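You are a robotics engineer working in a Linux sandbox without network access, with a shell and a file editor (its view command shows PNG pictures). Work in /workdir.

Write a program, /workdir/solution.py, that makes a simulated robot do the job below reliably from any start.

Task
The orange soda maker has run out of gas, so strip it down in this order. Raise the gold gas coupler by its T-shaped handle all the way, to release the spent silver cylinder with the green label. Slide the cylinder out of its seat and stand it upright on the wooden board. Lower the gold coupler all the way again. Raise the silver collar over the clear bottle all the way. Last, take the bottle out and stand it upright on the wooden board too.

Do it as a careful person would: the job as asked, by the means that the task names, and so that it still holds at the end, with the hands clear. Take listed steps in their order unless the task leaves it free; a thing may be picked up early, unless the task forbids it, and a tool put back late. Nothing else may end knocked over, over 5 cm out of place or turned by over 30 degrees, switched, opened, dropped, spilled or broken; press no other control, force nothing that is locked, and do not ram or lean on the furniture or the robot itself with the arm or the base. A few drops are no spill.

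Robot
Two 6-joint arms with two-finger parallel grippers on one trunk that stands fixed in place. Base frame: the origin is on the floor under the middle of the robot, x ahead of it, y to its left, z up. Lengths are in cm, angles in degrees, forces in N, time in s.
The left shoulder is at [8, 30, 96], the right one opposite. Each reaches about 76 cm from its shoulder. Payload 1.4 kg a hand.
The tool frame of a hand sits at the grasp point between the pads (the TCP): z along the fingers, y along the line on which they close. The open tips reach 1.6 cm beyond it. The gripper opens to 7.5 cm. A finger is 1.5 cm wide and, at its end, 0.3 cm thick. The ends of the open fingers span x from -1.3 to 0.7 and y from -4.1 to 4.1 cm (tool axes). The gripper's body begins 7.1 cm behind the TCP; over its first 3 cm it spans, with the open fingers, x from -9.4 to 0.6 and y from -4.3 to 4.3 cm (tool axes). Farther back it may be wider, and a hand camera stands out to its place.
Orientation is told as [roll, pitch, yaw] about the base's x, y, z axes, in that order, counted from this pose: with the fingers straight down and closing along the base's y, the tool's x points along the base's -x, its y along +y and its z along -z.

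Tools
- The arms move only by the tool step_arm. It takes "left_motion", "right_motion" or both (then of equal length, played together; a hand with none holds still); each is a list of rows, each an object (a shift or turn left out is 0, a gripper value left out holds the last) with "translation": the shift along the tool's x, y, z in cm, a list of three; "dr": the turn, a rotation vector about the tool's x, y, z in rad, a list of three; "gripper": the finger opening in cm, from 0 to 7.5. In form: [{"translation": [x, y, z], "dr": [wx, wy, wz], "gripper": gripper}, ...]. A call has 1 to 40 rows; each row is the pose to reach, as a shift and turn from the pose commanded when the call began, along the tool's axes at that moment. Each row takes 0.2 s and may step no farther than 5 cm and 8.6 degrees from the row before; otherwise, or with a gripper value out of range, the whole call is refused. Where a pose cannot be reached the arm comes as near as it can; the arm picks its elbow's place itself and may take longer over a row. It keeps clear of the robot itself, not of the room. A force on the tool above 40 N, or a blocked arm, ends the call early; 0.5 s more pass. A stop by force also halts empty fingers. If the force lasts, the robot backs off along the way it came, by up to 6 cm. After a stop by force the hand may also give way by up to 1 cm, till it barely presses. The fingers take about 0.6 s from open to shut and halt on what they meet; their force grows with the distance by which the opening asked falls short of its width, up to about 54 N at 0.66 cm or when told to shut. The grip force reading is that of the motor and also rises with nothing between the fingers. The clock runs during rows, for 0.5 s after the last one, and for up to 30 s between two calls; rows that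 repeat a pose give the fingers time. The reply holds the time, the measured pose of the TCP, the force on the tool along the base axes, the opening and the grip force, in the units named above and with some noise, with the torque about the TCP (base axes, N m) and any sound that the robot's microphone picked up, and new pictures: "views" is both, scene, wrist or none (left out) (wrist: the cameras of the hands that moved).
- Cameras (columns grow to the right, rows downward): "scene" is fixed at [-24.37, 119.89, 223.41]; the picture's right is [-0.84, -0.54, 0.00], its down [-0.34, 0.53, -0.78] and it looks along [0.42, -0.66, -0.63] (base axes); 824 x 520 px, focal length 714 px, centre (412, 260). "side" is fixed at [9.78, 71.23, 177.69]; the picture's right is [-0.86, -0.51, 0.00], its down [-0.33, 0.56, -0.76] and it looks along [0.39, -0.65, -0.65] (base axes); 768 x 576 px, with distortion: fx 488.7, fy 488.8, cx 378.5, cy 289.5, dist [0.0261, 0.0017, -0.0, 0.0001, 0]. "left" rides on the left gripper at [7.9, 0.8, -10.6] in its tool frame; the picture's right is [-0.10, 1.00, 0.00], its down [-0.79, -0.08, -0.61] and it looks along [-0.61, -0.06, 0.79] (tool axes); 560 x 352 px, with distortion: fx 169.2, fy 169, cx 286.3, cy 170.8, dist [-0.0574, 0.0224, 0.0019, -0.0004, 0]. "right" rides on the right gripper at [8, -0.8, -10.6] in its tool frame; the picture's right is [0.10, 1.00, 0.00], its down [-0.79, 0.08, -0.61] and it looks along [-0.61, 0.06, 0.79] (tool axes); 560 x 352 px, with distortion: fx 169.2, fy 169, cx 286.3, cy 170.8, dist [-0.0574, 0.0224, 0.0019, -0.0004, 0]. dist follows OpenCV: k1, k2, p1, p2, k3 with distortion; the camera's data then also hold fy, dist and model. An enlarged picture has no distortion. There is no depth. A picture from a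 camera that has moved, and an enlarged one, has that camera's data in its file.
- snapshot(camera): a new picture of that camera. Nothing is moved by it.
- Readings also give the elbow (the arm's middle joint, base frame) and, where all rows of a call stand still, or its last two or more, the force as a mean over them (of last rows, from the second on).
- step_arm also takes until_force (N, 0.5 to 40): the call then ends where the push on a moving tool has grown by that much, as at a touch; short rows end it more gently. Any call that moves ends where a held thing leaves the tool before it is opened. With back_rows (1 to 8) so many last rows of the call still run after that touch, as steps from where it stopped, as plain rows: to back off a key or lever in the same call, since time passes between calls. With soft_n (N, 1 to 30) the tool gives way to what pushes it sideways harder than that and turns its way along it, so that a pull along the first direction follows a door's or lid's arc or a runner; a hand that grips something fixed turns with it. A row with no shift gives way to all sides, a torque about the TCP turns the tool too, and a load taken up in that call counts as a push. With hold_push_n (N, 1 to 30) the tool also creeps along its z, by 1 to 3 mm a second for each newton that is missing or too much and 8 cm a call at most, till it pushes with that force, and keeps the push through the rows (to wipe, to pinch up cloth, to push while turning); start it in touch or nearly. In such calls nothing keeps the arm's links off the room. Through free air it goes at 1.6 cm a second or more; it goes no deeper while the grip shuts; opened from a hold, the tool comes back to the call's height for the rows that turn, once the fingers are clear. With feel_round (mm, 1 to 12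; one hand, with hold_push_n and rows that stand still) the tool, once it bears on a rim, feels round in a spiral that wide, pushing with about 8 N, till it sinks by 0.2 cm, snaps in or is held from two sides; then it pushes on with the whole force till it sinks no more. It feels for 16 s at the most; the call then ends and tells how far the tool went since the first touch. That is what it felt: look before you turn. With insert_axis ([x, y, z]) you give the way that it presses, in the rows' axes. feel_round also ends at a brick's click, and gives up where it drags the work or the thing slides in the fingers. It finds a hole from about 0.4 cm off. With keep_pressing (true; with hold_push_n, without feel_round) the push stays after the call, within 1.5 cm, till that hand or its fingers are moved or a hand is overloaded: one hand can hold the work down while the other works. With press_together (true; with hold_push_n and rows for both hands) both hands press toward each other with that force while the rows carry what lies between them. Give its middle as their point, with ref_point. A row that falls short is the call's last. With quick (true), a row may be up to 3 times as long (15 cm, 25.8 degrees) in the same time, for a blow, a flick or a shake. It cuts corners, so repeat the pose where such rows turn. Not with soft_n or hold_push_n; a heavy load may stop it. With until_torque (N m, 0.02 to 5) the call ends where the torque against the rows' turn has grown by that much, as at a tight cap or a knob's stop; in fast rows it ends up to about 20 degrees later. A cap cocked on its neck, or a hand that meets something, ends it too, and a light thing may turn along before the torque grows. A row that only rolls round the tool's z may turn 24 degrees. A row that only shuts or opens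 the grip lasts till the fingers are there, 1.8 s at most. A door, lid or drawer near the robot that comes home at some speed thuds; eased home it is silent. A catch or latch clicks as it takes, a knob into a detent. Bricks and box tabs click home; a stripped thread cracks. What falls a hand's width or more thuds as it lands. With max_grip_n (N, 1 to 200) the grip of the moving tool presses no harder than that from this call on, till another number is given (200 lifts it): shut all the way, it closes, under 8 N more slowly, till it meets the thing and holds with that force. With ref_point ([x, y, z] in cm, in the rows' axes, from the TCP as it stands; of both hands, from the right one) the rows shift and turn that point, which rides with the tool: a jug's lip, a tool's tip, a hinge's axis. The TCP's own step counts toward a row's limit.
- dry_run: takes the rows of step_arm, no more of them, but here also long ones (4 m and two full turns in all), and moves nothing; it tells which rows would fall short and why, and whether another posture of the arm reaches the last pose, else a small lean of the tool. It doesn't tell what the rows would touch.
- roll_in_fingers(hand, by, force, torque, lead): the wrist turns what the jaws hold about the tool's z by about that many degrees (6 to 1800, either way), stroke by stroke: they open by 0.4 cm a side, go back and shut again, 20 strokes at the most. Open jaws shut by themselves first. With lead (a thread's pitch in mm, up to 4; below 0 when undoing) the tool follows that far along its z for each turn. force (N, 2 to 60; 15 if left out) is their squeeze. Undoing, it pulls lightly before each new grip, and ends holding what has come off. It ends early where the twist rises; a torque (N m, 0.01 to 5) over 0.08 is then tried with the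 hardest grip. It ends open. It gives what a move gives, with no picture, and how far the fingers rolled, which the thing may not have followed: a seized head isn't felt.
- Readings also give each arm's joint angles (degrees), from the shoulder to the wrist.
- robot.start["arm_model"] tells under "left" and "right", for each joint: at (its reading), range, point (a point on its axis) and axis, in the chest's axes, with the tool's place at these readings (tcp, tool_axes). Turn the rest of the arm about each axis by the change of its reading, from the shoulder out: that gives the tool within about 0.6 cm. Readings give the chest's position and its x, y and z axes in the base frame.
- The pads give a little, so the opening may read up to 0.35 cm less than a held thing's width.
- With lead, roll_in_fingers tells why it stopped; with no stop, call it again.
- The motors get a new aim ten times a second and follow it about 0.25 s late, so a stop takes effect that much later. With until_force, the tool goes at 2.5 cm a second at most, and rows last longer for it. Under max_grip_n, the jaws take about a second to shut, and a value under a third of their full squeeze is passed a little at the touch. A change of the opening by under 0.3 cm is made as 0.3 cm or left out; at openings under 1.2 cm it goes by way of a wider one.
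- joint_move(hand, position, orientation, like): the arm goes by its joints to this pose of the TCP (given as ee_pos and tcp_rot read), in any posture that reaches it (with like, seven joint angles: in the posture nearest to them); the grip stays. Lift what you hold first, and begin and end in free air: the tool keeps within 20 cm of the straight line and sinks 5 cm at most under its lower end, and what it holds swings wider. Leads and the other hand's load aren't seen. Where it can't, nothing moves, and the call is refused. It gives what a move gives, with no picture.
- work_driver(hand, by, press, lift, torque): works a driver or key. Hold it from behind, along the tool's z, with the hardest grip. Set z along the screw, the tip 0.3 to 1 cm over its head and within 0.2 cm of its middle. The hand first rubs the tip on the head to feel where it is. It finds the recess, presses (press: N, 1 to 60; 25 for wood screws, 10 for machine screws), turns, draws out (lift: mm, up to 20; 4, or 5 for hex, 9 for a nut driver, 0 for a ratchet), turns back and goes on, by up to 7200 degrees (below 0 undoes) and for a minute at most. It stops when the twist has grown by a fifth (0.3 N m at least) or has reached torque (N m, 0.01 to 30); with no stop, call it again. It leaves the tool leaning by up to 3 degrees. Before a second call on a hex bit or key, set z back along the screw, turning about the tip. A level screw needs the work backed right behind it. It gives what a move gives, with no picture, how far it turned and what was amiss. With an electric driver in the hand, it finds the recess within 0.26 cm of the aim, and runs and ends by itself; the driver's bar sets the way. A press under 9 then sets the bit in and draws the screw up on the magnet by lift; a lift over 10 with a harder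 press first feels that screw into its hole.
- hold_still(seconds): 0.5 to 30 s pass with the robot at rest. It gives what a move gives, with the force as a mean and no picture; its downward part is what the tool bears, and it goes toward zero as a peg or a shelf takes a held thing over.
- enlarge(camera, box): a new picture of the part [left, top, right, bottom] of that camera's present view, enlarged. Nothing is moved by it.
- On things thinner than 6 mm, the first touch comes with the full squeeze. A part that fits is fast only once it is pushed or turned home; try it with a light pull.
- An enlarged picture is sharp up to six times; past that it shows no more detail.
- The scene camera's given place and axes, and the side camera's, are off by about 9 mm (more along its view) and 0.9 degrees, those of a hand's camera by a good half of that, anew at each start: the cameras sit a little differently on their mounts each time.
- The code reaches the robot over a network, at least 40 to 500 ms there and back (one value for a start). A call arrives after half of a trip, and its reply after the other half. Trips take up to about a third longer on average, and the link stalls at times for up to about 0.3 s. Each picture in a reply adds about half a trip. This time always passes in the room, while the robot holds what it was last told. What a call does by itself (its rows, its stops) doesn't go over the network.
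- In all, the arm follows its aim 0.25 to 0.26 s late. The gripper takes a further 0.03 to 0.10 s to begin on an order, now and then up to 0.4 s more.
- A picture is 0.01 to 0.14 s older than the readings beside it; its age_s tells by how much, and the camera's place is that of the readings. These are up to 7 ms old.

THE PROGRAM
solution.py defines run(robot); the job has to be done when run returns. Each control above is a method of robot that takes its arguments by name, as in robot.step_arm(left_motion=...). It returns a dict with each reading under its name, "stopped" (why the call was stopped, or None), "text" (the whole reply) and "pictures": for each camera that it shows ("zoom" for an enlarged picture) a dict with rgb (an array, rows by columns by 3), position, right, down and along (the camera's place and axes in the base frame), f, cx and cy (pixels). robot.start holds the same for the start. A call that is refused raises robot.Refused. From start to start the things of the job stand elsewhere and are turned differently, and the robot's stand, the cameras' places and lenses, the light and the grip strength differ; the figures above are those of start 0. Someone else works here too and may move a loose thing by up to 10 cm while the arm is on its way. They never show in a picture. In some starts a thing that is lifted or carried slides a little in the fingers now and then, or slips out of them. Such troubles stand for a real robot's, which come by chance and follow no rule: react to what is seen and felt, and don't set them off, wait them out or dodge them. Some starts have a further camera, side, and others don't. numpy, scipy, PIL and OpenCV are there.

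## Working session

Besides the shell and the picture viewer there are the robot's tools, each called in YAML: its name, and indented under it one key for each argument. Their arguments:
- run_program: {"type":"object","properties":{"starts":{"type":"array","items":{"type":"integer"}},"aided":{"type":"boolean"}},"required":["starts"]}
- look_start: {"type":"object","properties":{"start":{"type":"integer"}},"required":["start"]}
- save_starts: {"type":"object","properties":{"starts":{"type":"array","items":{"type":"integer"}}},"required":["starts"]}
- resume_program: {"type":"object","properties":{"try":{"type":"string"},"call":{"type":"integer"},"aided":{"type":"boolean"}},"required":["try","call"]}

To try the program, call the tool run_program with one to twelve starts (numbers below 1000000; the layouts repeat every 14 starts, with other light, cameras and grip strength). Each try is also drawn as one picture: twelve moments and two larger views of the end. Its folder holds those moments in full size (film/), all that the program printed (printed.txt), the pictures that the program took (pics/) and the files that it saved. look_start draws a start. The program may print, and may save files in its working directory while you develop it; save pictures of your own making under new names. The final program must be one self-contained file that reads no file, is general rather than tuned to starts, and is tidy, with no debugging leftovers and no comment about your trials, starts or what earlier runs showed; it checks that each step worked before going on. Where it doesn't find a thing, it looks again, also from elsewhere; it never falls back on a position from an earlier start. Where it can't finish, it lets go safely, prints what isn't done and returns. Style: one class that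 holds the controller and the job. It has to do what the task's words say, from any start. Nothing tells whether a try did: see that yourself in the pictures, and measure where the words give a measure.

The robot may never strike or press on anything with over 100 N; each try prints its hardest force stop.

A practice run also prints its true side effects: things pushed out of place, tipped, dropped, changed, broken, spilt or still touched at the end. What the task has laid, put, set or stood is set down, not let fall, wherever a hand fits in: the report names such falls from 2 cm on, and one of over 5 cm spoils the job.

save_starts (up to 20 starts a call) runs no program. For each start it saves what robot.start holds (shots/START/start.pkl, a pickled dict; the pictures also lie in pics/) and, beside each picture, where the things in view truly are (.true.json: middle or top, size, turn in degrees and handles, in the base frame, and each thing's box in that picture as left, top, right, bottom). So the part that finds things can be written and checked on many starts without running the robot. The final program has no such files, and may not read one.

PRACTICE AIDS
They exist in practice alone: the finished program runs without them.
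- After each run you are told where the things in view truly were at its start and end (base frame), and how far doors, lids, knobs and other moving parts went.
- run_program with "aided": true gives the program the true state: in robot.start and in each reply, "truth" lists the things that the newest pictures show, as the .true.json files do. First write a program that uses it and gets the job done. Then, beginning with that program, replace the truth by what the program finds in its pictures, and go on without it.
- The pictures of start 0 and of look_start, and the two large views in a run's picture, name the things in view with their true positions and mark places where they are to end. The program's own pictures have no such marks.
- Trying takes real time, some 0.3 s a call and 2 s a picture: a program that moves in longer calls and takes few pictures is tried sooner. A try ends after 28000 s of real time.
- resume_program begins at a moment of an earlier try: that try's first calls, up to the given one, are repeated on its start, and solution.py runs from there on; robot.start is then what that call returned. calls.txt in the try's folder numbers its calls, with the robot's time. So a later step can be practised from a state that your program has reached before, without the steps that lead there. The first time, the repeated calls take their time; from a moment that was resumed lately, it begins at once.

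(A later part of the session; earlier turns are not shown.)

run_program:
  starts: [2010,2032,2033,2034,2035,2036,2037,2038,2039,2040,2041,2042]

```text
start 2010: the program ran to its end; ended at 695 s after 345 calls; force stops 2, the hardest at 40 N; side effects: none; picture: runs/074_start2010/film.png
truly, at the start (base frame, cm): gas coupler middle [60.7, -22.5, 121.3], slid to -0.0 (shut 0.0, open 5.2); gas cylinder middle [63.0, -22.5, 106.2], turned 180.0 degrees; wooden board middle [60.6, 20.7, 92.1], turned -90.0 degrees; soda maker collar middle [63.0, -6.6, 116.6], slid to 4.5 (shut 0.0, open 4.5); soda bottle middle [63.0, -7.8, 103.8], turned 180.0 degrees; milk jug middle [65.3, 47.1, 96.0], turned -80.0 degrees; dish cloth middle [58.2, -58.2, 91.1], its own corners [[48.8, -48.4, 91.1], [48.3, -67.1, 91.1], [67.1, -67.7, 91.1], [67.6, -49.1, 91.1]], 100% lying open; cutlery drawer middle [70.7, 18.0, 77.1], slid to 0.0 (shut 0.0, open 41.0); soda maker middle [63.0, -14.0, 109.5], turned 180.0 degrees; candle drawer middle [70.4, -47.0, 76.9], slid to 0.0 (shut 0.0, open 41.0); ice drawer middle [73.0, -48.0, 95.5], slid to 0.0 (shut 0.0, open 14.0); ice button middle [67.5, -42.0, 113.0], slid to -0.0 (shut 0.0, open 0.2); wrapping drawer middle [70.7, 18.0, 61.2], slid to 0.0 (shut 0.0, open 41.0)
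truly, at the end (base frame, cm): gas coupler middle [63.5, -21.2, 121.3], slid to -0.0 (shut 0.0, open 5.2); gas cylinder middle [64.8, 32.3, 106.8], turned -177.0 degrees; wooden board middle [60.4, 22.0, 92.1], turned -89.0 degrees; soda maker collar middle [64.1, -5.1, 121.1], slid to 0.02 (shut 0.0, open 4.5); soda bottle middle [56.3, 16.2, 104.4], turned 171.0 degrees
truly, parts that move: gas coupler slides from 0 (shut) to 52 (open) mm: -0 at the start, -0 to 52 on the way, -0 at the end; soda maker collar slides from 0 (shut) to 45 (open) mm: 45 at the start, -0 to 45 on the way, 0.2 at the end; cutlery drawer slides from 0 (shut) to 410 (open) mm: 0 at the start, 0 to 0 on the way, 0 at the end; candle drawer slides from 0 (shut) to 410 (open) mm: 0 at the start, 0 to 0 on the way, 0 at the end; ice drawer slides from 0 (shut) to 140 (open) mm: 0 at the start, 0 to 0 on the way, 0 at the end; ice button slides from 0 (shut) to 2 (open) mm: -0 at the start, -0 to -0 on the way, -0 at the end; wrapping drawer slides from 0 (shut) to 410 (open) mm: 0 at the start, 0 to 0 on the way, 0 at the end; fizz button slides from 0 (shut) to 2 (open) mm: -0 at the start, -0 to -0 on the way, -0 at the end
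Setback: the collar stopped short
Setback: the collar stopped short
The soda maker is stripped down.

start 2032: the program ran to its end; ended at 417 s after 193 calls; force stops 0; side effects: none; picture: runs/074_start2032/film.png
truly, at the start (base frame, cm): gas coupler middle [60.7, -17.5, 121.3], slid to -0.0 (shut 0.0, open 5.2); gas cylinder middle [63.0, -17.5, 106.2], turned 180.0 degrees; wooden board middle [63.0, 23.4, 92.1], turned 2.0 degrees; soda maker collar middle [63.0, -1.6, 116.6], slid to 4.5 (shut 0.0, open 4.5); soda bottle middle [63.0, -2.8, 103.8], turned 180.0 degrees; dish cloth middle [58.2, -53.2, 91.1], its own corners [[48.8, -43.4, 91.1], [48.3, -62.1, 91.1], [67.1, -62.7, 91.1], [67.6, -44.1, 91.1]], 100% lying open; candle drawer middle [70.4, -42.0, 76.9], slid to 0.0 (shut 0.0, open 41.0); ice drawer middle [73.0, -43.0, 95.5], slid to 0.0 (shut 0.0, open 14.0); ice button middle [67.5, -37.0, 113.0], slid to -0.0 (shut 0.0, open 0.2); soda maker middle [63.0, -9.0, 109.5], turned 180.0 degrees; cutlery drawer middle [70.7, 23.0, 77.1], slid to 0.0 (shut 0.0, open 41.0); milk jug middle [65.3, 52.1, 96.0], turned -80.0 degrees
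truly, at the end (base frame, cm): gas coupler middle [61.0, -17.3, 121.3], slid to -0.0 (shut 0.0, open 5.2); gas cylinder middle [67.4, 28.8, 106.8], turned -153.0 degrees; wooden board middle [63.0, 23.4, 92.1], turned 1.0 degrees; soda maker collar middle [63.4, -1.4, 121.1], slid to 0.01 (shut 0.0, open 4.5); soda bottle middle [56.5, 16.8, 104.4], turned 177.0 degrees
truly, parts that move: gas coupler slides from 0 (shut) to 52 (open) mm: -0 at the start, -0 to 52 on the way, -0 at the end; soda maker collar slides from 0 (shut) to 45 (open) mm: 45 at the start, -0 to 45 on the way, 0.1 at the end; candle drawer slides from 0 (shut) to 410 (open) mm: 0 at the start, 0 to 0 on the way, 0 at the end; ice drawer slides from 0 (shut) to 140 (open) mm: 0 at the start, 0 to 0 on the way, 0 at the end; ice button slides from 0 (shut) to 2 (open) mm: -0 at the start, -0 to -0 on the way, -0 at the end; cutlery drawer slides from 0 (shut) to 410 (open) mm: 0 at the start, 0 to 0 on the way, 0 at the end; fizz button slides from 0 (shut) to 2 (open) mm: -0 at the start, -0 to -0 on the way, -0 at the end
The soda maker is stripped down.

start 2033: the program ran to its end; ended at 423 s after 203 calls; force stops 1, the hardest at 40 N; side effects: none; picture: runs/074_start2033/film.png
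truly, at the start (base frame, cm): gas coupler middle [60.7, -17.5, 121.3], slid to -0.0 (shut 0.0, open 5.2); gas cylinder middle [63.0, -17.5, 106.2], turned 180.0 degrees; wooden board middle [62.1, 24.8, 92.1], turned -180.0 degrees; soda maker collar middle [63.0, -1.6, 116.6], slid to 4.5 (shut 0.0, open 4.5); soda bottle middle [63.0, -2.8, 103.8], turned 180.0 degrees; dish cloth middle [58.2, -53.2, 91.1], its own corners [[48.8, -43.4, 91.1], [48.3, -62.1, 91.1], [67.1, -62.7, 91.1], [67.6, -44.1, 91.1]], 100% lying open; candle drawer middle [70.4, -42.0, 76.9], slid to 0.0 (shut 0.0, open 41.0); ice drawer middle [73.0, -43.0, 95.5], slid to 0.0 (shut 0.0, open 14.0); ice button middle [67.5, -37.0, 113.0], slid to -0.0 (shut 0.0, open 0.2); soda maker middle [63.0, -9.0, 109.5], turned 180.0 degrees; cutlery drawer middle [70.7, 23.0, 77.1], slid to 0.0 (shut 0.0, open 41.0); milk jug middle [65.3, 52.1, 96.0], turned -80.0 degrees
truly, at the end (base frame, cm): gas coupler middle [60.9, -16.9, 121.3], slid to -0.0 (shut 0.0, open 5.2); gas cylinder middle [66.8, 30.5, 106.8], turned -155.0 degrees; wooden board middle [62.1, 24.8, 92.1], turned -180.0 degrees; soda maker collar middle [62.7, -0.9, 121.1], slid to 0.01 (shut 0.0, open 4.5); soda bottle middle [55.6, 18.9, 104.4], turned 179.0 degrees
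truly, parts that move: gas coupler slides from 0 (shut) to 52 (open) mm: -0 at the start, -0 to 52 on the way, -0 at the end; soda maker collar slides from 0 (shut) to 45 (open) mm: 45 at the start, 0 to 45 on the way, 0.1 at the end; candle drawer slides from 0 (shut) to 410 (open) mm: 0 at the start, 0 to 0 on the way, 0 at the end; ice drawer slides from 0 (shut) to 140 (open) mm: 0 at the start, 0 to 0 on the way, 0 at the end; ice button slides from 0 (shut) to 2 (open) mm: -0 at the start, -0 to -0 on the way, -0 at the end; cutlery drawer slides from 0 (shut) to 410 (open) mm: 0 at the start, 0 to 0 on the way, 0 at the end; fizz button slides from 0 (shut) to 2 (open) mm: -0 at the start, -0 to -0 on the way, -0 at the end; froth button slides from 0 (shut) to 2 (open) mm: -0 at the start, -0 to -0 on the way, -0 at the end
The soda maker is stripped down.

start 2034: the program ran to its end; ended at 444 s after 216 calls; force stops 0; side effects: none; picture: runs/074_start2034/film.png
truly, at the start (base frame, cm): gas coupler middle [65.7, -12.5, 121.3], slid to -0.0 (shut 0.0, open 5.2); gas cylinder middle [68.0, -12.5, 106.2], turned 180.0 degrees; wooden board middle [67.7, 29.8, 92.1], turned 179.0 degrees; soda maker collar middle [68.0, 3.4, 116.6], slid to 4.5 (shut 0.0, open 4.5); soda bottle middle [68.0, 2.2, 103.8], turned 180.0 degrees; dish cloth middle [63.2, -48.2, 91.1], its own corners [[53.8, -38.4, 91.1], [53.3, -57.1, 91.1], [72.1, -57.7, 91.1], [72.6, -39.1, 91.1]], 100% lying open; cutlery drawer middle [75.7, 28.0, 77.1], slid to 0.0 (shut 0.0, open 41.0); candle drawer middle [75.4, -37.0, 76.9], slid to 0.0 (shut 0.0, open 41.0); ice drawer middle [78.0, -38.0, 95.5], slid to 0.0 (shut 0.0, open 14.0); ice button middle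 [72.5, -32.0, 113.0], slid to -0.0 (shut 0.0, open 0.2); milk jug middle [70.3, 57.1, 96.0], turned -80.0 degrees; soda maker middle [68.0, -4.0, 109.5], turned 180.0 degrees
truly, at the end (base frame, cm): gas coupler middle [65.9, -12.2, 121.3], slid to -0.0 (shut 0.0, open 5.2); gas cylinder middle [67.7, 34.8, 106.8], turned -160.0 degrees; wooden board middle [67.7, 29.8, 92.1], turned 179.0 degrees; soda maker collar middle [68.0, 3.8, 121.1], slid to 0.01 (shut 0.0, open 4.5); soda bottle middle [56.8, 23.2, 104.4], turned -174.0 degrees
truly, parts that move: gas coupler slides from 0 (shut) to 52 (open) mm: -0 at the start, -0 to 52 on the way, -0 at the end; soda maker collar slides from 0 (shut) to 45 (open) mm: 45 at the start, 0 to 45 on the way, 0.1 at the end; cutlery drawer slides from 0 (shut) to 410 (open) mm: 0 at the start, 0 to 0 on the way, 0 at the end; candle drawer slides from 0 (shut) to 410 (open) mm: 0 at the start, 0 to 0 on the way, 0 at the end; ice drawer slides from 0 (shut) to 140 (open) mm: 0 at the start, 0 to 0 on the way, 0 at the end; ice button slides from 0 (shut) to 2 (open) mm: -0 at the start, -0 to -0 on the way, -0 at the end; fizz button slides from 0 (shut) to 2 (open) mm: -0 at the start, -0 to -0 on the way, -0 at the end; froth button slides from 0 (shut) to 2 (open) mm: -0 at the start, -0 to -0 on the way, -0 at the end
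Setback: stopped in row 14 (right hand): the held thing left the tool; the commanded pose is now the measured one
The soda maker is stripped down.

start 2035: the program ran to its end; ended at 435 s after 228 calls; force stops 0; side effects: soda maker was pushed out of place; picture: runs/074_start2035/film.png
truly, at the start (base frame, cm): gas coupler middle [60.7, -12.5, 121.3], slid to -0.0 (shut 0.0, open 5.2); gas cylinder middle [63.0, -12.5, 106.2], turned 180.0 degrees; wooden board middle [63.3, 30.1, 92.1], turned 87.0 degrees; soda maker collar middle [63.0, 3.4, 116.6], slid to 4.5 (shut 0.0, open 4.5); soda bottle middle [63.0, 2.2, 103.8], turned 180.0 degrees; dish cloth middle [58.2, -48.2, 91.1], its own corners [[48.8, -38.4, 91.1], [48.3, -57.1, 91.1], [67.1, -57.7, 91.1], [67.6, -39.1, 91.1]], 100% lying open; cutlery drawer middle [70.7, 28.0, 77.1], slid to 0.0 (shut 0.0, open 41.0); candle drawer middle [70.4, -37.0, 76.9], slid to 0.0 (shut 0.0, open 41.0); ice drawer middle [73.0, -38.0, 95.5], slid to 0.0 (shut 0.0, open 14.0); ice button middle [67.5, -32.0, 113.0], slid to -0.0 (shut 0.0, open 0.2); milk jug middle [65.3, 57.1, 96.0], turned -80.0 degrees; wrapping drawer middle [70.7, 28.0, 61.2], slid to 0.0 (shut 0.0, open 41.0); soda maker middle [63.0, -4.0, 109.5], turned 180.0 degrees; ice maker middle [84.0, -38.0, 104.5], turned -90.0 degrees
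truly, at the end (base frame, cm): gas coupler middle [66.4, -11.0, 121.3], slid to -0.0 (shut 0.0, open 5.2); gas cylinder middle [67.4, 35.2, 106.8], turned -152.0 degrees; wooden board middle [63.3, 30.1, 92.1], turned 87.0 degrees; soda maker collar middle [67.5, 5.0, 121.1], slid to 0.01 (shut 0.0, open 4.5); soda bottle middle [60.1, 21.2, 104.4], turned 178.0 degrees
truly, parts that move: gas coupler slides from 0 (shut) to 52 (open) mm: -0 at the start, -0 to 52 on the way, -0 at the end; soda maker collar slides from 0 (shut) to 45 (open) mm: 45 at the start, -0 to 45 on the way, 0.1 at the end; cutlery drawer slides from 0 (shut) to 410 (open) mm: 0 at the start, 0 to 0 on the way, 0 at the end; candle drawer slides from 0 (shut) to 410 (open) mm: 0 at the start, 0 to 0 on the way, 0 at the end; ice drawer slides from 0 (shut) to 140 (open) mm: 0 at the start, 0 to 0 on the way, 0 at the end; ice button slides from 0 (shut) to 2 (open) mm: -0 at the start, -0 to -0 on the way, -0 at the end; wrapping drawer slides from 0 (shut) to 410 (open) mm: 0 at the start, 0 to 0 on the way, 0 at the end; fizz button slides from 0 (shut) to 2 (open) mm: -0 at the start, -0 to -0 on the way, -0 at the end
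Setback: the fingers missed the column
The soda maker is stripped down.

start 2036: the program ran to its end; ended at 476 s after 251 calls; force stops 1, the hardest at 40 N; side effects: none; picture: runs/074_start2036/film.png
truly, at the start (base frame, cm): gas coupler middle [60.7, -17.5, 121.3], slid to -0.0 (shut 0.0, open 5.2); gas cylinder middle [63.0, -17.5, 106.2], turned 180.0 degrees; wooden board middle [61.6, 24.7, 92.1], turned -177.0 degrees; soda maker collar middle [63.0, -1.6, 116.6], slid to 4.5 (shut 0.0, open 4.5); soda bottle middle [63.0, -2.8, 103.8], turned 180.0 degrees; dish cloth middle [58.2, -53.2, 91.1], its own corners [[48.8, -43.4, 91.1], [48.3, -62.1, 91.1], [67.1, -62.7, 91.1], [67.6, -44.1, 91.1]], 100% lying open; candle drawer middle [70.4, -42.0, 76.9], slid to 0.0 (shut 0.0, open 41.0); ice drawer middle [73.0, -43.0, 95.5], slid to 0.0 (shut 0.0, open 14.0); ice button middle [67.5, -37.0, 113.0], slid to -0.0 (shut 0.0, open 0.2); soda maker middle [63.0, -9.0, 109.5], turned 180.0 degrees; milk jug middle [65.3, 52.1, 96.0], turned -80.0 degrees; cutlery drawer middle [70.7, 23.0, 77.1], slid to 0.0 (shut 0.0, open 41.0)
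truly, at the end (base frame, cm): gas coupler middle [60.4, -16.5, 121.3], slid to -0.0 (shut 0.0, open 5.2); gas cylinder middle [67.8, 29.9, 106.8], turned -143.0 degrees; wooden board middle [61.6, 24.7, 92.1], turned -177.0 degrees; soda maker collar middle [62.5, -0.6, 121.1], slid to 0.01 (shut 0.0, open 4.5); soda bottle middle [55.3, 18.5, 104.4], turned 176.0 degrees
truly, parts that move: gas coupler slides from 0 (shut) to 52 (open) mm: -0 at the start, -0 to 52 on the way, -0 at the end; soda maker collar slides from 0 (shut) to 45 (open) mm: 45 at the start, -0 to 45 on the way, 0.1 at the end; candle drawer slides from 0 (shut) to 410 (open) mm: 0 at the start, 0 to 0 on the way, 0 at the end; ice drawer slides from 0 (shut) to 140 (open) mm: 0 at the start, 0 to 0 on the way, 0 at the end; ice button slides from 0 (shut) to 2 (open) mm: -0 at the start, -0 to -0 on the way, -0 at the end; cutlery drawer slides from 0 (shut) to 410 (open) mm: 0 at the start, 0 to 0 on the way, 0 at the end; fizz button slides from 0 (shut) to 2 (open) mm: -0 at the start, -0 to -0 on the way, -0 at the end; breakfast worktop light switch turns from -9 (shut) to 9 (open) degrees: 9 at the start, 9 to 9 on the way, 9 at the end
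Setback: stopped in row 16 (left hand): the held thing left the tool; the commanded pose is now the measured one
Setback: stopped in row 12 (left hand): the held thing left the tool; the commanded pose is now the measured one
The soda maker is stripped down.

start 2037: the program ran to its end; ended at 448 s after 200 calls; force stops 1, the hardest at 40 N; side effects: none; picture: runs/074_start2037/film.png
truly, at the start (base frame, cm): gas coupler middle [60.7, -17.5, 121.3], slid to -0.0 (shut 0.0, open 5.2); gas cylinder middle [63.0, -17.5, 106.2], turned 180.0 degrees; wooden board middle [62.2, 28.1, 92.1], turned 179.0 degrees; soda maker collar middle [63.0, -1.6, 116.6], slid to 4.5 (shut 0.0, open 4.5); soda bottle middle [63.0, -2.8, 103.8], turned 180.0 degrees; dish cloth middle [58.2, -53.2, 91.1], its own corners [[48.8, -43.4, 91.1], [48.3, -62.1, 91.1], [67.1, -62.7, 91.1], [67.6, -44.1, 91.1]], 100% lying open; candle drawer middle [70.4, -42.0, 76.9], slid to 0.0 (shut 0.0, open 41.0); ice drawer middle [73.0, -43.0, 95.5], slid to 0.0 (shut 0.0, open 14.0); ice button middle [67.5, -37.0, 113.0], slid to -0.0 (shut 0.0, open 0.2); soda maker middle [63.0, -9.0, 109.5], turned 180.0 degrees; milk jug middle [65.3, 52.1, 96.0], turned -80.0 degrees; cutlery drawer middle [70.7, 23.0, 77.1], slid to 0.0 (shut 0.0, open 41.0)
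truly, at the end (base frame, cm): gas coupler middle [61.1, -16.7, 121.3], slid to -0.0 (shut 0.0, open 5.2); gas cylinder middle [67.4, 30.4, 106.8], turned -158.0 degrees; wooden board middle [62.2, 28.1, 92.1], turned 179.0 degrees; soda maker collar middle [62.7, -0.7, 121.1], slid to 0.01 (shut 0.0, open 4.5); soda bottle middle [54.1, 22.7, 104.4], turned 180.0 degrees
truly, parts that move: gas coupler slides from 0 (shut) to 52 (open) mm: -0 at the start, -0 to 52 on the way, -0 at the end; soda maker collar slides from 0 (shut) to 45 (open) mm: 45 at the start, -0 to 45 on the way, 0.1 at the end; candle drawer slides from 0 (shut) to 410 (open) mm: 0 at the start, 0 to 0 on the way, 0 at the end; ice drawer slides from 0 (shut) to 140 (open) mm: 0 at the start, 0 to 0 on the way, 0 at the end; ice button slides from 0 (shut) to 2 (open) mm: -0 at the start, -0 to -0 on the way, -0 at the end; cutlery drawer slides from 0 (shut) to 410 (open) mm: 0 at the start, 0 to 0 on the way, 0 at the end; fizz button slides from 0 (shut) to 2 (open) mm: -0 at the start, -0 to -0 on the way, -0 at the end; froth button slides from 0 (shut) to 2 (open) mm: -0 at the start, -0 to -0 on the way, -0 at the end
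The soda maker is stripped down.

start 2038: the program ran to its end; ended at 383 s after 193 calls; force stops 0; side effects: none; picture: runs/074_start2038/film.png
truly, at the start (base frame, cm): gas coupler middle [60.7, -22.5, 121.3], slid to -0.0 (shut 0.0, open 5.2); gas cylinder middle [63.0, -22.5, 106.2], turned 180.0 degrees; wooden board middle [60.6, 20.7, 92.1], turned -90.0 degrees; soda maker collar middle [63.0, -6.6, 116.6], slid to 4.5 (shut 0.0, open 4.5); soda bottle middle [63.0, -7.8, 103.8], turned 180.0 degrees; milk jug middle [65.3, 47.1, 96.0], turned -80.0 degrees; dish cloth middle [58.2, -58.2, 91.1], its own corners [[48.8, -48.4, 91.1], [48.3, -67.1, 91.1], [67.1, -67.7, 91.1], [67.6, -49.1, 91.1]], 100% lying open; cutlery drawer middle [70.7, 18.0, 77.1], slid to 0.0 (shut 0.0, open 41.0); soda maker middle [63.0, -14.0, 109.5], turned 180.0 degrees; candle drawer middle [70.4, -47.0, 76.9], slid to 0.0 (shut 0.0, open 41.0); ice drawer middle [73.0, -48.0, 95.5], slid to 0.0 (shut 0.0, open 14.0); ice button middle [67.5, -42.0, 113.0], slid to -0.0 (shut 0.0, open 0.2); wrapping drawer middle [70.7, 18.0, 61.2], slid to 0.0 (shut 0.0, open 41.0)
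truly, at the end (base frame, cm): gas coupler middle [60.6, -21.3, 121.3], slid to -0.0 (shut 0.0, open 5.2); gas cylinder middle [66.1, 23.5, 106.8], turned -170.0 degrees; wooden board middle [60.6, 20.7, 92.1], turned -90.0 degrees; soda maker collar middle [65.5, -5.9, 121.1], slid to 0.02 (shut 0.0, open 4.5); soda bottle middle [61.5, 8.8, 104.5], turned 168.0 degrees
truly, parts that move: gas coupler slides from 0 (shut) to 52 (open) mm: -0 at the start, -0 to 52 on the way, -0 at the end; soda maker collar slides from 0 (shut) to 45 (open) mm: 45 at the start, -0 to 45 on the way, 0.2 at the end; cutlery drawer slides from 0 (shut) to 410 (open) mm: 0 at the start, 0 to 0 on the way, 0 at the end; candle drawer slides from 0 (shut) to 410 (open) mm: 0 at the start, 0 to 0 on the way, 0 at the end; ice drawer slides from 0 (shut) to 140 (open) mm: 0 at the start, 0 to 0 on the way, 0 at the end; ice button slides from 0 (shut) to 2 (open) mm: -0 at the start, -0 to -0 on the way, -0 at the end; wrapping drawer slides from 0 (shut) to 410 (open) mm: 0 at the start, 0 to 0 on the way, 0 at the end; fizz button slides from 0 (shut) to 2 (open) mm: -0 at the start, -0 to -0 on the way, -0 at the end
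The soda maker is stripped down.

start 2039: the program ran to its end; ended at 364 s after 196 calls; force stops 0; side effects: none; picture: runs/074_start2039/film.png
truly, at the start (base frame, cm): gas coupler middle [50.7, -17.5, 121.3], slid to -0.0 (shut 0.0, open 5.2); gas cylinder middle [53.0, -17.5, 106.2], turned 180.0 degrees; wooden board middle [52.9, 25.5, 92.1], turned 89.0 degrees; soda maker collar middle [53.0, -1.6, 116.6], slid to 4.5 (shut 0.0, open 4.5); soda bottle middle [53.0, -2.8, 103.8], turned 180.0 degrees; dish cloth middle [48.2, -53.2, 91.1], its own corners [[38.8, -43.4, 91.1], [38.3, -62.1, 91.1], [57.1, -62.7, 91.1], [57.6, -44.1, 91.1]], 100% lying open; cutlery drawer middle [60.7, 23.0, 77.1], slid to 0.0 (shut 0.0, open 41.0); candle drawer middle [60.4, -42.0, 76.9], slid to 0.0 (shut 0.0, open 41.0); milk jug middle [55.3, 52.1, 96.0], turned -80.0 degrees; ice drawer middle [63.0, -43.0, 95.5], slid to 0.0 (shut 0.0, open 14.0); ice button middle [57.5, -37.0, 113.0], slid to -0.0 (shut 0.0, open 0.2); soda maker middle [53.0, -9.0, 109.5], turned 180.0 degrees; wrapping drawer middle [60.7, 23.0, 61.2], slid to 0.0 (shut 0.0, open 41.0); ice maker middle [74.0, -43.0, 104.5], turned -90.0 degrees
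truly, at the end (base frame, cm): gas coupler middle [50.7, -17.5, 121.3], slid to -0.0 (shut 0.0, open 5.2); gas cylinder middle [59.6, 29.8, 106.8], turned -144.0 degrees; wooden board middle [52.9, 25.5, 92.1], turned 89.0 degrees; soda maker collar middle [53.1, -1.5, 121.1], slid to 0.01 (shut 0.0, open 4.5); soda bottle middle [46.6, 15.8, 104.4], turned 167.0 degrees; dish cloth middle [48.2, -53.2, 91.1], its own corners [[38.8, -43.4, 91.1], [38.3, -62.1, 91.1], [57.1, -62.7, 91.1], [57.6, -44.1, 91.1]], 100% lying open; milk jug middle [55.3, 52.1, 96.0], turned -80.0 degrees
truly, parts that move: gas coupler slides from 0 (shut) to 52 (open) mm: -0 at the start, -0 to 52 on the way, -0 at the end; soda maker collar slides from 0 (shut) to 45 (open) mm: 45 at the start, -0 to 45 on the way, 0.1 at the end; cutlery drawer slides from 0 (shut) to 410 (open) mm: 0 at the start, 0 to 0 on the way, 0 at the end; candle drawer slides from 0 (shut) to 410 (open) mm: 0 at the start, 0 to 0 on the way, 0 at the end; ice drawer slides from 0 (shut) to 140 (open) mm: 0 at the start, 0 to 0 on the way, 0 at the end; ice button slides from 0 (shut) to 2 (open) mm: -0 at the start, -0 to -0 on the way, -0 at the end; wrapping drawer slides from 0 (shut) to 410 (open) mm: 0 at the start, 0 to 0 on the way, 0 at the end; fizz button slides from 0 (shut) to 2 (open) mm: -0 at the start, -0 to -0 on the way, -0 at the end
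The soda maker is stripped down.

start 2040: the program ran to its end; ended at 421 s after 216 calls; force stops 3, the hardest at 40 N; side effects: none; picture: runs/074_start2040/film.png
truly, at the start (base frame, cm): gas coupler middle [65.7, -12.5, 121.3], slid to -0.0 (shut 0.0, open 5.2); gas cylinder middle [68.0, -12.5, 106.2], turned 180.0 degrees; wooden board middle [64.1, 28.2, 92.1], turned -88.0 degrees; soda maker collar middle [68.0, 3.4, 116.6], slid to 4.5 (shut 0.0, open 4.5); soda bottle middle [68.0, 2.2, 103.8], turned 180.0 degrees; dish cloth middle [63.2, -48.2, 91.1], its own corners [[53.8, -38.4, 91.1], [53.3, -57.1, 91.1], [72.1, -57.7, 91.1], [72.6, -39.1, 91.1]], 100% lying open; cutlery drawer middle [75.7, 28.0, 77.1], slid to 0.0 (shut 0.0, open 41.0); candle drawer middle [75.4, -37.0, 76.9], slid to 0.0 (shut 0.0, open 41.0); ice drawer middle [78.0, -38.0, 95.5], slid to 0.0 (shut 0.0, open 14.0); ice button middle [72.5, -32.0, 113.0], slid to -0.0 (shut 0.0, open 0.2); milk jug middle [70.3, 57.1, 96.0], turned -80.0 degrees; soda maker middle [68.0, -4.0, 109.5], turned 180.0 degrees
truly, at the end (base frame, cm): gas coupler middle [65.2, -13.7, 121.3], slid to -0.0 (shut 0.0, open 5.2); gas cylinder middle [68.8, 33.7, 106.8], turned -162.0 degrees; wooden board middle [64.1, 28.2, 92.1], turned -88.0 degrees; soda maker collar middle [68.0, 2.2, 121.1], slid to 0.01 (shut 0.0, open 4.5); soda bottle middle [61.4, 20.2, 104.4], turned 179.0 degrees
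truly, parts that move: gas coupler slides from 0 (shut) to 52 (open) mm: -0 at the start, -0 to 52 on the way, -0 at the end; soda maker collar slides from 0 (shut) to 45 (open) mm: 45 at the start, -0 to 45 on the way, 0.1 at the end; cutlery drawer slides from 0 (shut) to 410 (open) mm: 0 at the start, 0 to 0 on the way, 0 at the end; candle drawer slides from 0 (shut) to 410 (open) mm: 0 at the start, 0 to 0 on the way, 0 at the end; ice drawer slides from 0 (shut) to 140 (open) mm: 0 at the start, 0 to 0 on the way, 0 at the end; ice button slides from 0 (shut) to 2 (open) mm: -0 at the start, -0 to -0 on the way, -0 at the end; fizz button slides from 0 (shut) to 2 (open) mm: -0 at the start, -0 to -0 on the way, -0 at the end; froth button slides from 0 (shut) to 2 (open) mm: -0 at the start, -0 to -0 on the way, -0 at the end
Setback: stopped in row 11 (left hand): the held thing left the tool; the commanded pose is now the measured one
The soda maker is stripped down.

start 2041: the program ran to its end; ended at 468 s after 204 calls; force stops 1, the hardest at 40 N; side effects: none; picture: runs/074_start2041/film.png
truly, at the start (base frame, cm): gas coupler middle [60.7, -12.5, 121.3], slid to -0.0 (shut 0.0, open 5.2); gas cylinder middle [63.0, -12.5, 106.2], turned 180.0 degrees; wooden board middle [64.9, 28.8, 92.1], turned 94.0 degrees; soda maker collar middle [63.0, 3.4, 116.6], slid to 4.5 (shut 0.0, open 4.5); soda bottle middle [63.0, 2.2, 103.8], turned 180.0 degrees; dish cloth middle [58.2, -48.2, 91.1], its own corners [[48.8, -38.4, 91.1], [48.3, -57.1, 91.1], [67.1, -57.7, 91.1], [67.6, -39.1, 91.1]], 100% lying open; cutlery drawer middle [70.7, 28.0, 77.1], slid to 0.0 (shut 0.0, open 41.0); candle drawer middle [70.4, -37.0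, 76.9], slid to 0.0 (shut 0.0, open 41.0); ice drawer middle [73.0, -38.0, 95.5], slid to 0.0 (shut 0.0, open 14.0); ice button middle [67.5, -32.0, 113.0], slid to -0.0 (shut 0.0, open 0.2); milk jug middle [65.3, 57.1, 96.0], turned -80.0 degrees; soda maker middle [63.0, -4.0, 109.5], turned 180.0 degrees; wrapping drawer middle [70.7, 28.0, 61.2], slid to 0.0 (shut 0.0, open 41.0); ice maker middle [84.0, -38.0, 104.5], turned -90.0 degrees
truly, at the end (base frame, cm): gas coupler middle [62.1, -11.8, 121.3], slid to -0.0 (shut 0.0, open 5.2); gas cylinder middle [67.3, 35.3, 106.8], turned -150.0 degrees; wooden board middle [64.9, 28.8, 92.1], turned 94.0 degrees; soda maker collar middle [63.2, 4.3, 121.1], slid to 0.01 (shut 0.0, open 4.5); soda bottle middle [59.2, 22.2, 104.4], turned -179.0 degrees
truly, parts that move: gas coupler slides from 0 (shut) to 52 (open) mm: -0 at the start, -0 to 52 on the way, -0 at the end; soda maker collar slides from 0 (shut) to 45 (open) mm: 45 at the start, -0 to 45 on the way, 0.1 at the end; cutlery drawer slides from 0 (shut) to 410 (open) mm: 0 at the start, 0 to 0 on the way, 0 at the end; candle drawer slides from 0 (shut) to 410 (open) mm: 0 at the start, 0 to 0 on the way, 0 at the end; ice drawer slides from 0 (shut) to 140 (open) mm: 0 at the start, 0 to 0 on the way, 0 at the end; ice button slides from 0 (shut) to 2 (open) mm: -0 at the start, -0 to -0 on the way, -0 at the end; wrapping drawer slides from 0 (shut) to 410 (open) mm: 0 at the start, 0 to 0 on the way, 0 at the end; fizz button slides from 0 (shut) to 2 (open) mm: -0 at the start, -0 to -0 on the way, -0 at the end
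The soda maker is stripped down.

start 2042: the program ran to its end; ended at 393 s after 204 calls; force stops 2, the hardest at 40 N; side effects: none; picture: runs/074_start2042/film.png
truly, at the start (base frame, cm): gas coupler middle [60.7, -17.5, 121.3], slid to -0.0 (shut 0.0, open 5.2); gas cylinder middle [63.0, -17.5, 106.2], turned 180.0 degrees; wooden board middle [61.4, 26.2, 92.1], turned 90.0 degrees; soda maker collar middle [63.0, -1.6, 116.6], slid to 4.5 (shut 0.0, open 4.5); soda bottle middle [63.0, -2.8, 103.8], turned 180.0 degrees; dish cloth middle [58.2, -53.2, 91.1], its own corners [[48.8, -43.4, 91.1], [48.3, -62.1, 91.1], [67.1, -62.7, 91.1], [67.6, -44.1, 91.1]], 100% lying open; cutlery drawer middle [70.7, 23.0, 77.1], slid to 0.0 (shut 0.0, open 41.0); candle drawer middle [70.4, -42.0, 76.9], slid to 0.0 (shut 0.0, open 41.0); milk jug middle [65.3, 52.1, 96.0], turned -80.0 degrees; ice drawer middle [73.0, -43.0, 95.5], slid to 0.0 (shut 0.0, open 14.0); ice button middle [67.5, -37.0, 113.0], slid to -0.0 (shut 0.0, open 0.2); soda maker middle [63.0, -9.0, 109.5], turned 180.0 degrees; wrapping drawer middle [70.7, 23.0, 61.2], slid to 0.0 (shut 0.0, open 41.0)
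truly, at the end (base frame, cm): gas coupler middle [60.8, -17.1, 121.3], slid to -0.0 (shut 0.0, open 5.2); gas cylinder middle [66.7, 30.8, 106.8], turned -154.0 degrees; wooden board middle [61.4, 26.2, 92.1], turned 89.0 degrees; soda maker collar middle [62.7, -1.1, 121.1], slid to 0.01 (shut 0.0, open 4.5); soda bottle middle [55.4, 16.7, 104.4], turned 171.0 degrees
truly, parts that move: gas coupler slides from 0 (shut) to 52 (open) mm: -0 at the start, -0 to 52 on the way, -0 at the end; soda maker collar slides from 0 (shut) to 45 (open) mm: 45 at the start, -0 to 45 on the way, 0.1 at the end; cutlery drawer slides from 0 (shut) to 410 (open) mm: 0 at the start, 0 to 0 on the way, 0 at the end; candle drawer slides from 0 (shut) to 410 (open) mm: 0 at the start, 0 to 0 on the way, 0 at the end; ice drawer slides from 0 (shut) to 140 (open) mm: 0 at the start, 0 to 0 on the way, 0 at the end; ice button slides from 0 (shut) to 2 (open) mm: -0 at the start, -0 to -0 on the way, -0 at the end; wrapping drawer slides from 0 (shut) to 410 (open) mm: 0 at the start, 0 to 0 on the way, 0 at the end; fizz button slides from 0 (shut) to 2 (open) mm: -0 at the start, -0 to -0 on the way, -0 at the end
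The soda maker is stripped down.
```

```bash
cd /workdir && ls runs/074_start2035 runs/074_start2035/film && ls runs/074_start2035/pics | grep png | tr '\n' ' ' && cat runs/074_start2035/printed.txt && awk '{printf "%s:%s:%s ", $1,$2,substr($4,1,4)}' runs/074_start2035/calls.txt | cut -c1-2600
```

```text
runs/074_start2035:
calls.txt
film
film.png
pics
printed.txt
solution.py

runs/074_start2035/film:
00_0s.png
01_19s.png
02_43s.png
03_62s.png
04_90s.png
05_114s.png
06_159s.png
07_199s.png
08_252s.png
09_295s.png
10_365s.png
11_435s.png
000_left.png 000_right.png 000_scene.png 000_side.png 002_side.png 003_zoom.png 005_scene.png 006_zoom.png 010_left.png 013_left.png 016_left.png 025_right.png 029_right.png 031_right.png 059_right.png 063_zoom.png 064_zoom.png 068_right.png 070_right.png 074_right.png 081_right.png 090_right.png 093_right.png 100_zoom.png 101_zoom.png 106_left.png 108_left.png 113_left.png 117_zoom.png 118_zoom.png 119_left.png 126_zoom.png 127_zoom.png 130_right.png 134_right.png 136_right.png 152_right.png 155_zoom.png 156_zoom.png 159_right.png 162_right.png 165_right.png 178_zoom.png 179_zoom.png 184_right.png 187_right.png 189_right.png 197_left.png 200_left.png 203_left.png 235_left.png 239_zoom.png 240_zoom.png 243_left.png 246_left.png 248_left.png 253_left.png 258_zoom.png 259_zoom.png 260_left.png 267_zoom.png 268_zoom.png Setback: the fingers missed the column
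The soda maker is stripped down.
1:4.5:step 2:4.6:snap 3:5.4:enla 4:6.2:snap 5:6.8:enla 6:10.8:step 7:13.5:step 8:14.3:step 9:16.1:step 10:18.1:step 11:18.9:step 12:20.5:step 13:21.3:step 14:22.6:step 15:24.2:step 16:25.1:step 17:26.6:step 18:29.8:step 19:31.7:step 20:32.5:step 21:33.9:step 22:37.4:step 23:38.2:step 24:39.6:step 25:40.5:step 26:41.7:step 27:43.3:step 28:44.5:step 29:47.4:step 30:50.4:step 31:53.3:step 32:56.2:step 33:59.1:step 34:62.2:step 35:65.3:step 36:68.4:step 37:69.6:step 38:70.5:step 39:71.5:step 40:73.7:step 41:74.8:step 42:77.0:step 43:83.9:step 44:87.5:step 45:88.7:step 46:89.5:step 47:94.9:step 48:95.1:enla 49:95.7:enla 50:99.7:step 51:101.6:step 52:102.4:step 53:104.4:step 54:105.2:step 55:106.8:step 56:107.7:step 57:108.5:step 58:109.8:step 59:110.8:step 60:112.4:step 61:113.3:step 62:114.3:step 63:115.2:step 64:116.7:step 65:117.6:step 66:118.4:step 67:119.2:step 68:125.7:step 69:126.9:step 70:128.2:step 71:129.0:step 72:136.5:step 73:137.4:step 74:138.8:step 75:139.6:step 76:140.6:step 77:142.8:step 78:148.9:step 79:149.0:enla 80:149.6:enla 81:152.7:step 82:156.0:step 83:158.7:step 84:159.5:step 85:161.2:step 86:162.0:step 87:163.3:step 88:164.1:step 89:165.7:step 90:166.8:step 91:167.6:step 92:176.6:step 93:176.7:enla 94:176.9:enla 95:178.2:step 96:179.6:step 97:180.5:step 98:181.6:step 99:183.9:step 100:189.5:step 101:189.6:enla 102:190.2:enla 103:195.3:step 104:197.3:step 105:198.1:step 106:199.5:step 107:203.1:step 108:204.0:step 109:205.4:step 110:206.3:step 111:207.4:step 112:209.1:step 113:210.3:step 114:213.4:step 115:216.6:step 116:219.6:step 117:222.7:step 118:223.7:step 119:224.6:step 120:225.6:step 121:227.8:step 122:231.4:step 123:232.5:step 124:233.3:step 125:238.6:step 126:238.8:enla 127:239.3:enla 128:244.4:step 129:246.5:step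 130:247.3:step 131:249.0:step 132:251.0:step 133:251.9:step 134:253.4:step 135:254.2:step 136:255.3:step 137:256.1:step 138:257.8:step 139:259.0:step 140:260.3:step 141:261.5:step 142:262.7:step 143:264.4:step 144:265.6:step 145:267.8:step 146:274.0:step 147:274.2:enla 148:274.7:enla 149:279.6:step 150:281.9:step 151:283.2:step 152:284.1:step 153:285.8:step 154:287.8:step 155:288.6:step 156:290.1:step 157:291.0:step 158:292.2:step 159:293.9:step 160:294.8:step 161:296.5:step 162:299.8:step 163:302.6:step 164:303.4:step 165:304.9:step 166:308.5:step 167:309.3:step 168:310.7:step 169:311.5:step 170:312.7:step 171:314.3:step 172:315.4:step 173:318.6:step 174:321.5:step 175:324.4:step 176:327.3:step 177:330.2:step 178:334.7:step 179:337.5:step 180:340.3:step 181:343.0:step 182:345.6:step 183:348.4:step 184:351.1:step 185
```

View /workdir/runs/074_start2035/film.png

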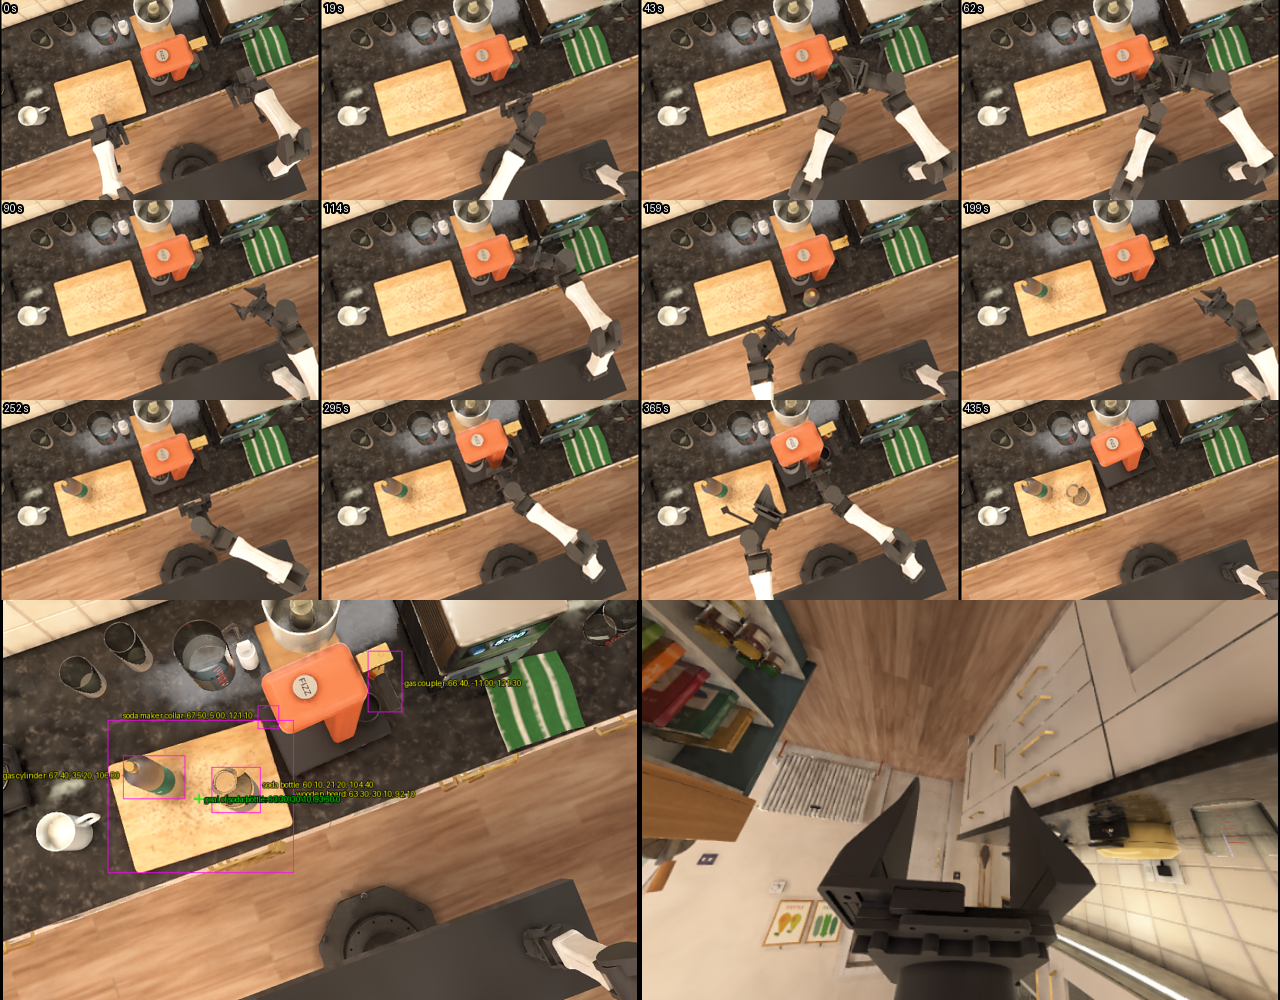

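```bash
cd /workdir; cmp solution.py solution_v12_final.py && echo same; wc -l solution.py src/*.py | head -30; ls runs/074_start2035; cat runs/074_start2035/printed.txt; sed -n 120,175p runs/074_start2035/calls.txt | cut -c1-260
```

```text
same
  1283 solution.py
   490 src/1_head.py
   488 src/1_head_v10.py
   490 src/1_head_v11.py
   471 src/1_head_v5.py
   471 src/1_head_v6.py
   475 src/1_head_v7.py
   484 src/1_head_v8.py
   487 src/1_head_v9.py
   789 src/2_ctl.py
   159 src/2_ctl_old.py
   759 src/2_ctl_v10.py
   789 src/2_ctl_v11.py
   457 src/2_ctl_v2.py
   465 src/2_ctl_v3.py
   677 src/2_ctl_v4.py
   700 src/2_ctl_v5.py
   717 src/2_ctl_v6.py
   734 src/2_ctl_v7.py
   754 src/2_ctl_v8.py
   756 src/2_ctl_v9.py
     4 src/3_run.py
   122 src/bench.py
    99 src/dev.py
    18 src/exp1.py
    27 src/exp2.py
    31 src/exp3.py
    14 src/exp_base.py
 13210 total
calls.txt
film
film.png
pics
printed.txt
solution.py
Setback: the fingers missed the column
The soda maker is stripped down.
120 225.6 s step_arm
121 227.8 s step_arm
122 231.4 s step_arm
123 232.5 s step_arm
124 233.3 s step_arm
125 238.6 s step_arm
126 238.8 s enlarge
127 239.3 s enlarge
128 244.4 s step_arm
129 246.5 s step_arm
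130 247.3 s step_arm
131 249.0 s step_arm
132 251.0 s step_arm
133 251.9 s step_arm
134 253.4 s step_arm
135 254.2 s step_arm
136 255.3 s step_arm
137 256.1 s step_arm
138 257.8 s step_arm
139 259.0 s step_arm
140 260.3 s step_arm
141 261.5 s step_arm
142 262.7 s step_arm
143 264.4 s step_arm
144 265.6 s step_arm
145 267.8 s step_arm
146 274.0 s step_arm
147 274.2 s enlarge
148 274.7 s enlarge
149 279.6 s step_arm
150 281.9 s step_arm
151 283.2 s step_arm
152 284.1 s step_arm
153 285.8 s step_arm
154 287.8 s step_arm
155 288.6 s step_arm
156 290.1 s step_arm
157 291.0 s step_arm
158 292.2 s step_arm
159 293.9 s step_arm
160 294.8 s step_arm
161 296.5 s step_arm
162 299.8 s step_arm
163 302.6 s step_arm
164 303.4 s step_arm
165 304.9 s step_arm
166 308.5 s step_arm
167 309.3 s step_arm
168 310.7 s step_arm
169 311.5 s step_arm
170 312.7 s step_arm
171 314.3 s step_arm
172 315.4 s step_arm
173 318.6 s step_arm
174 321.5 s step_arm
175 324.4 s step_arm
```

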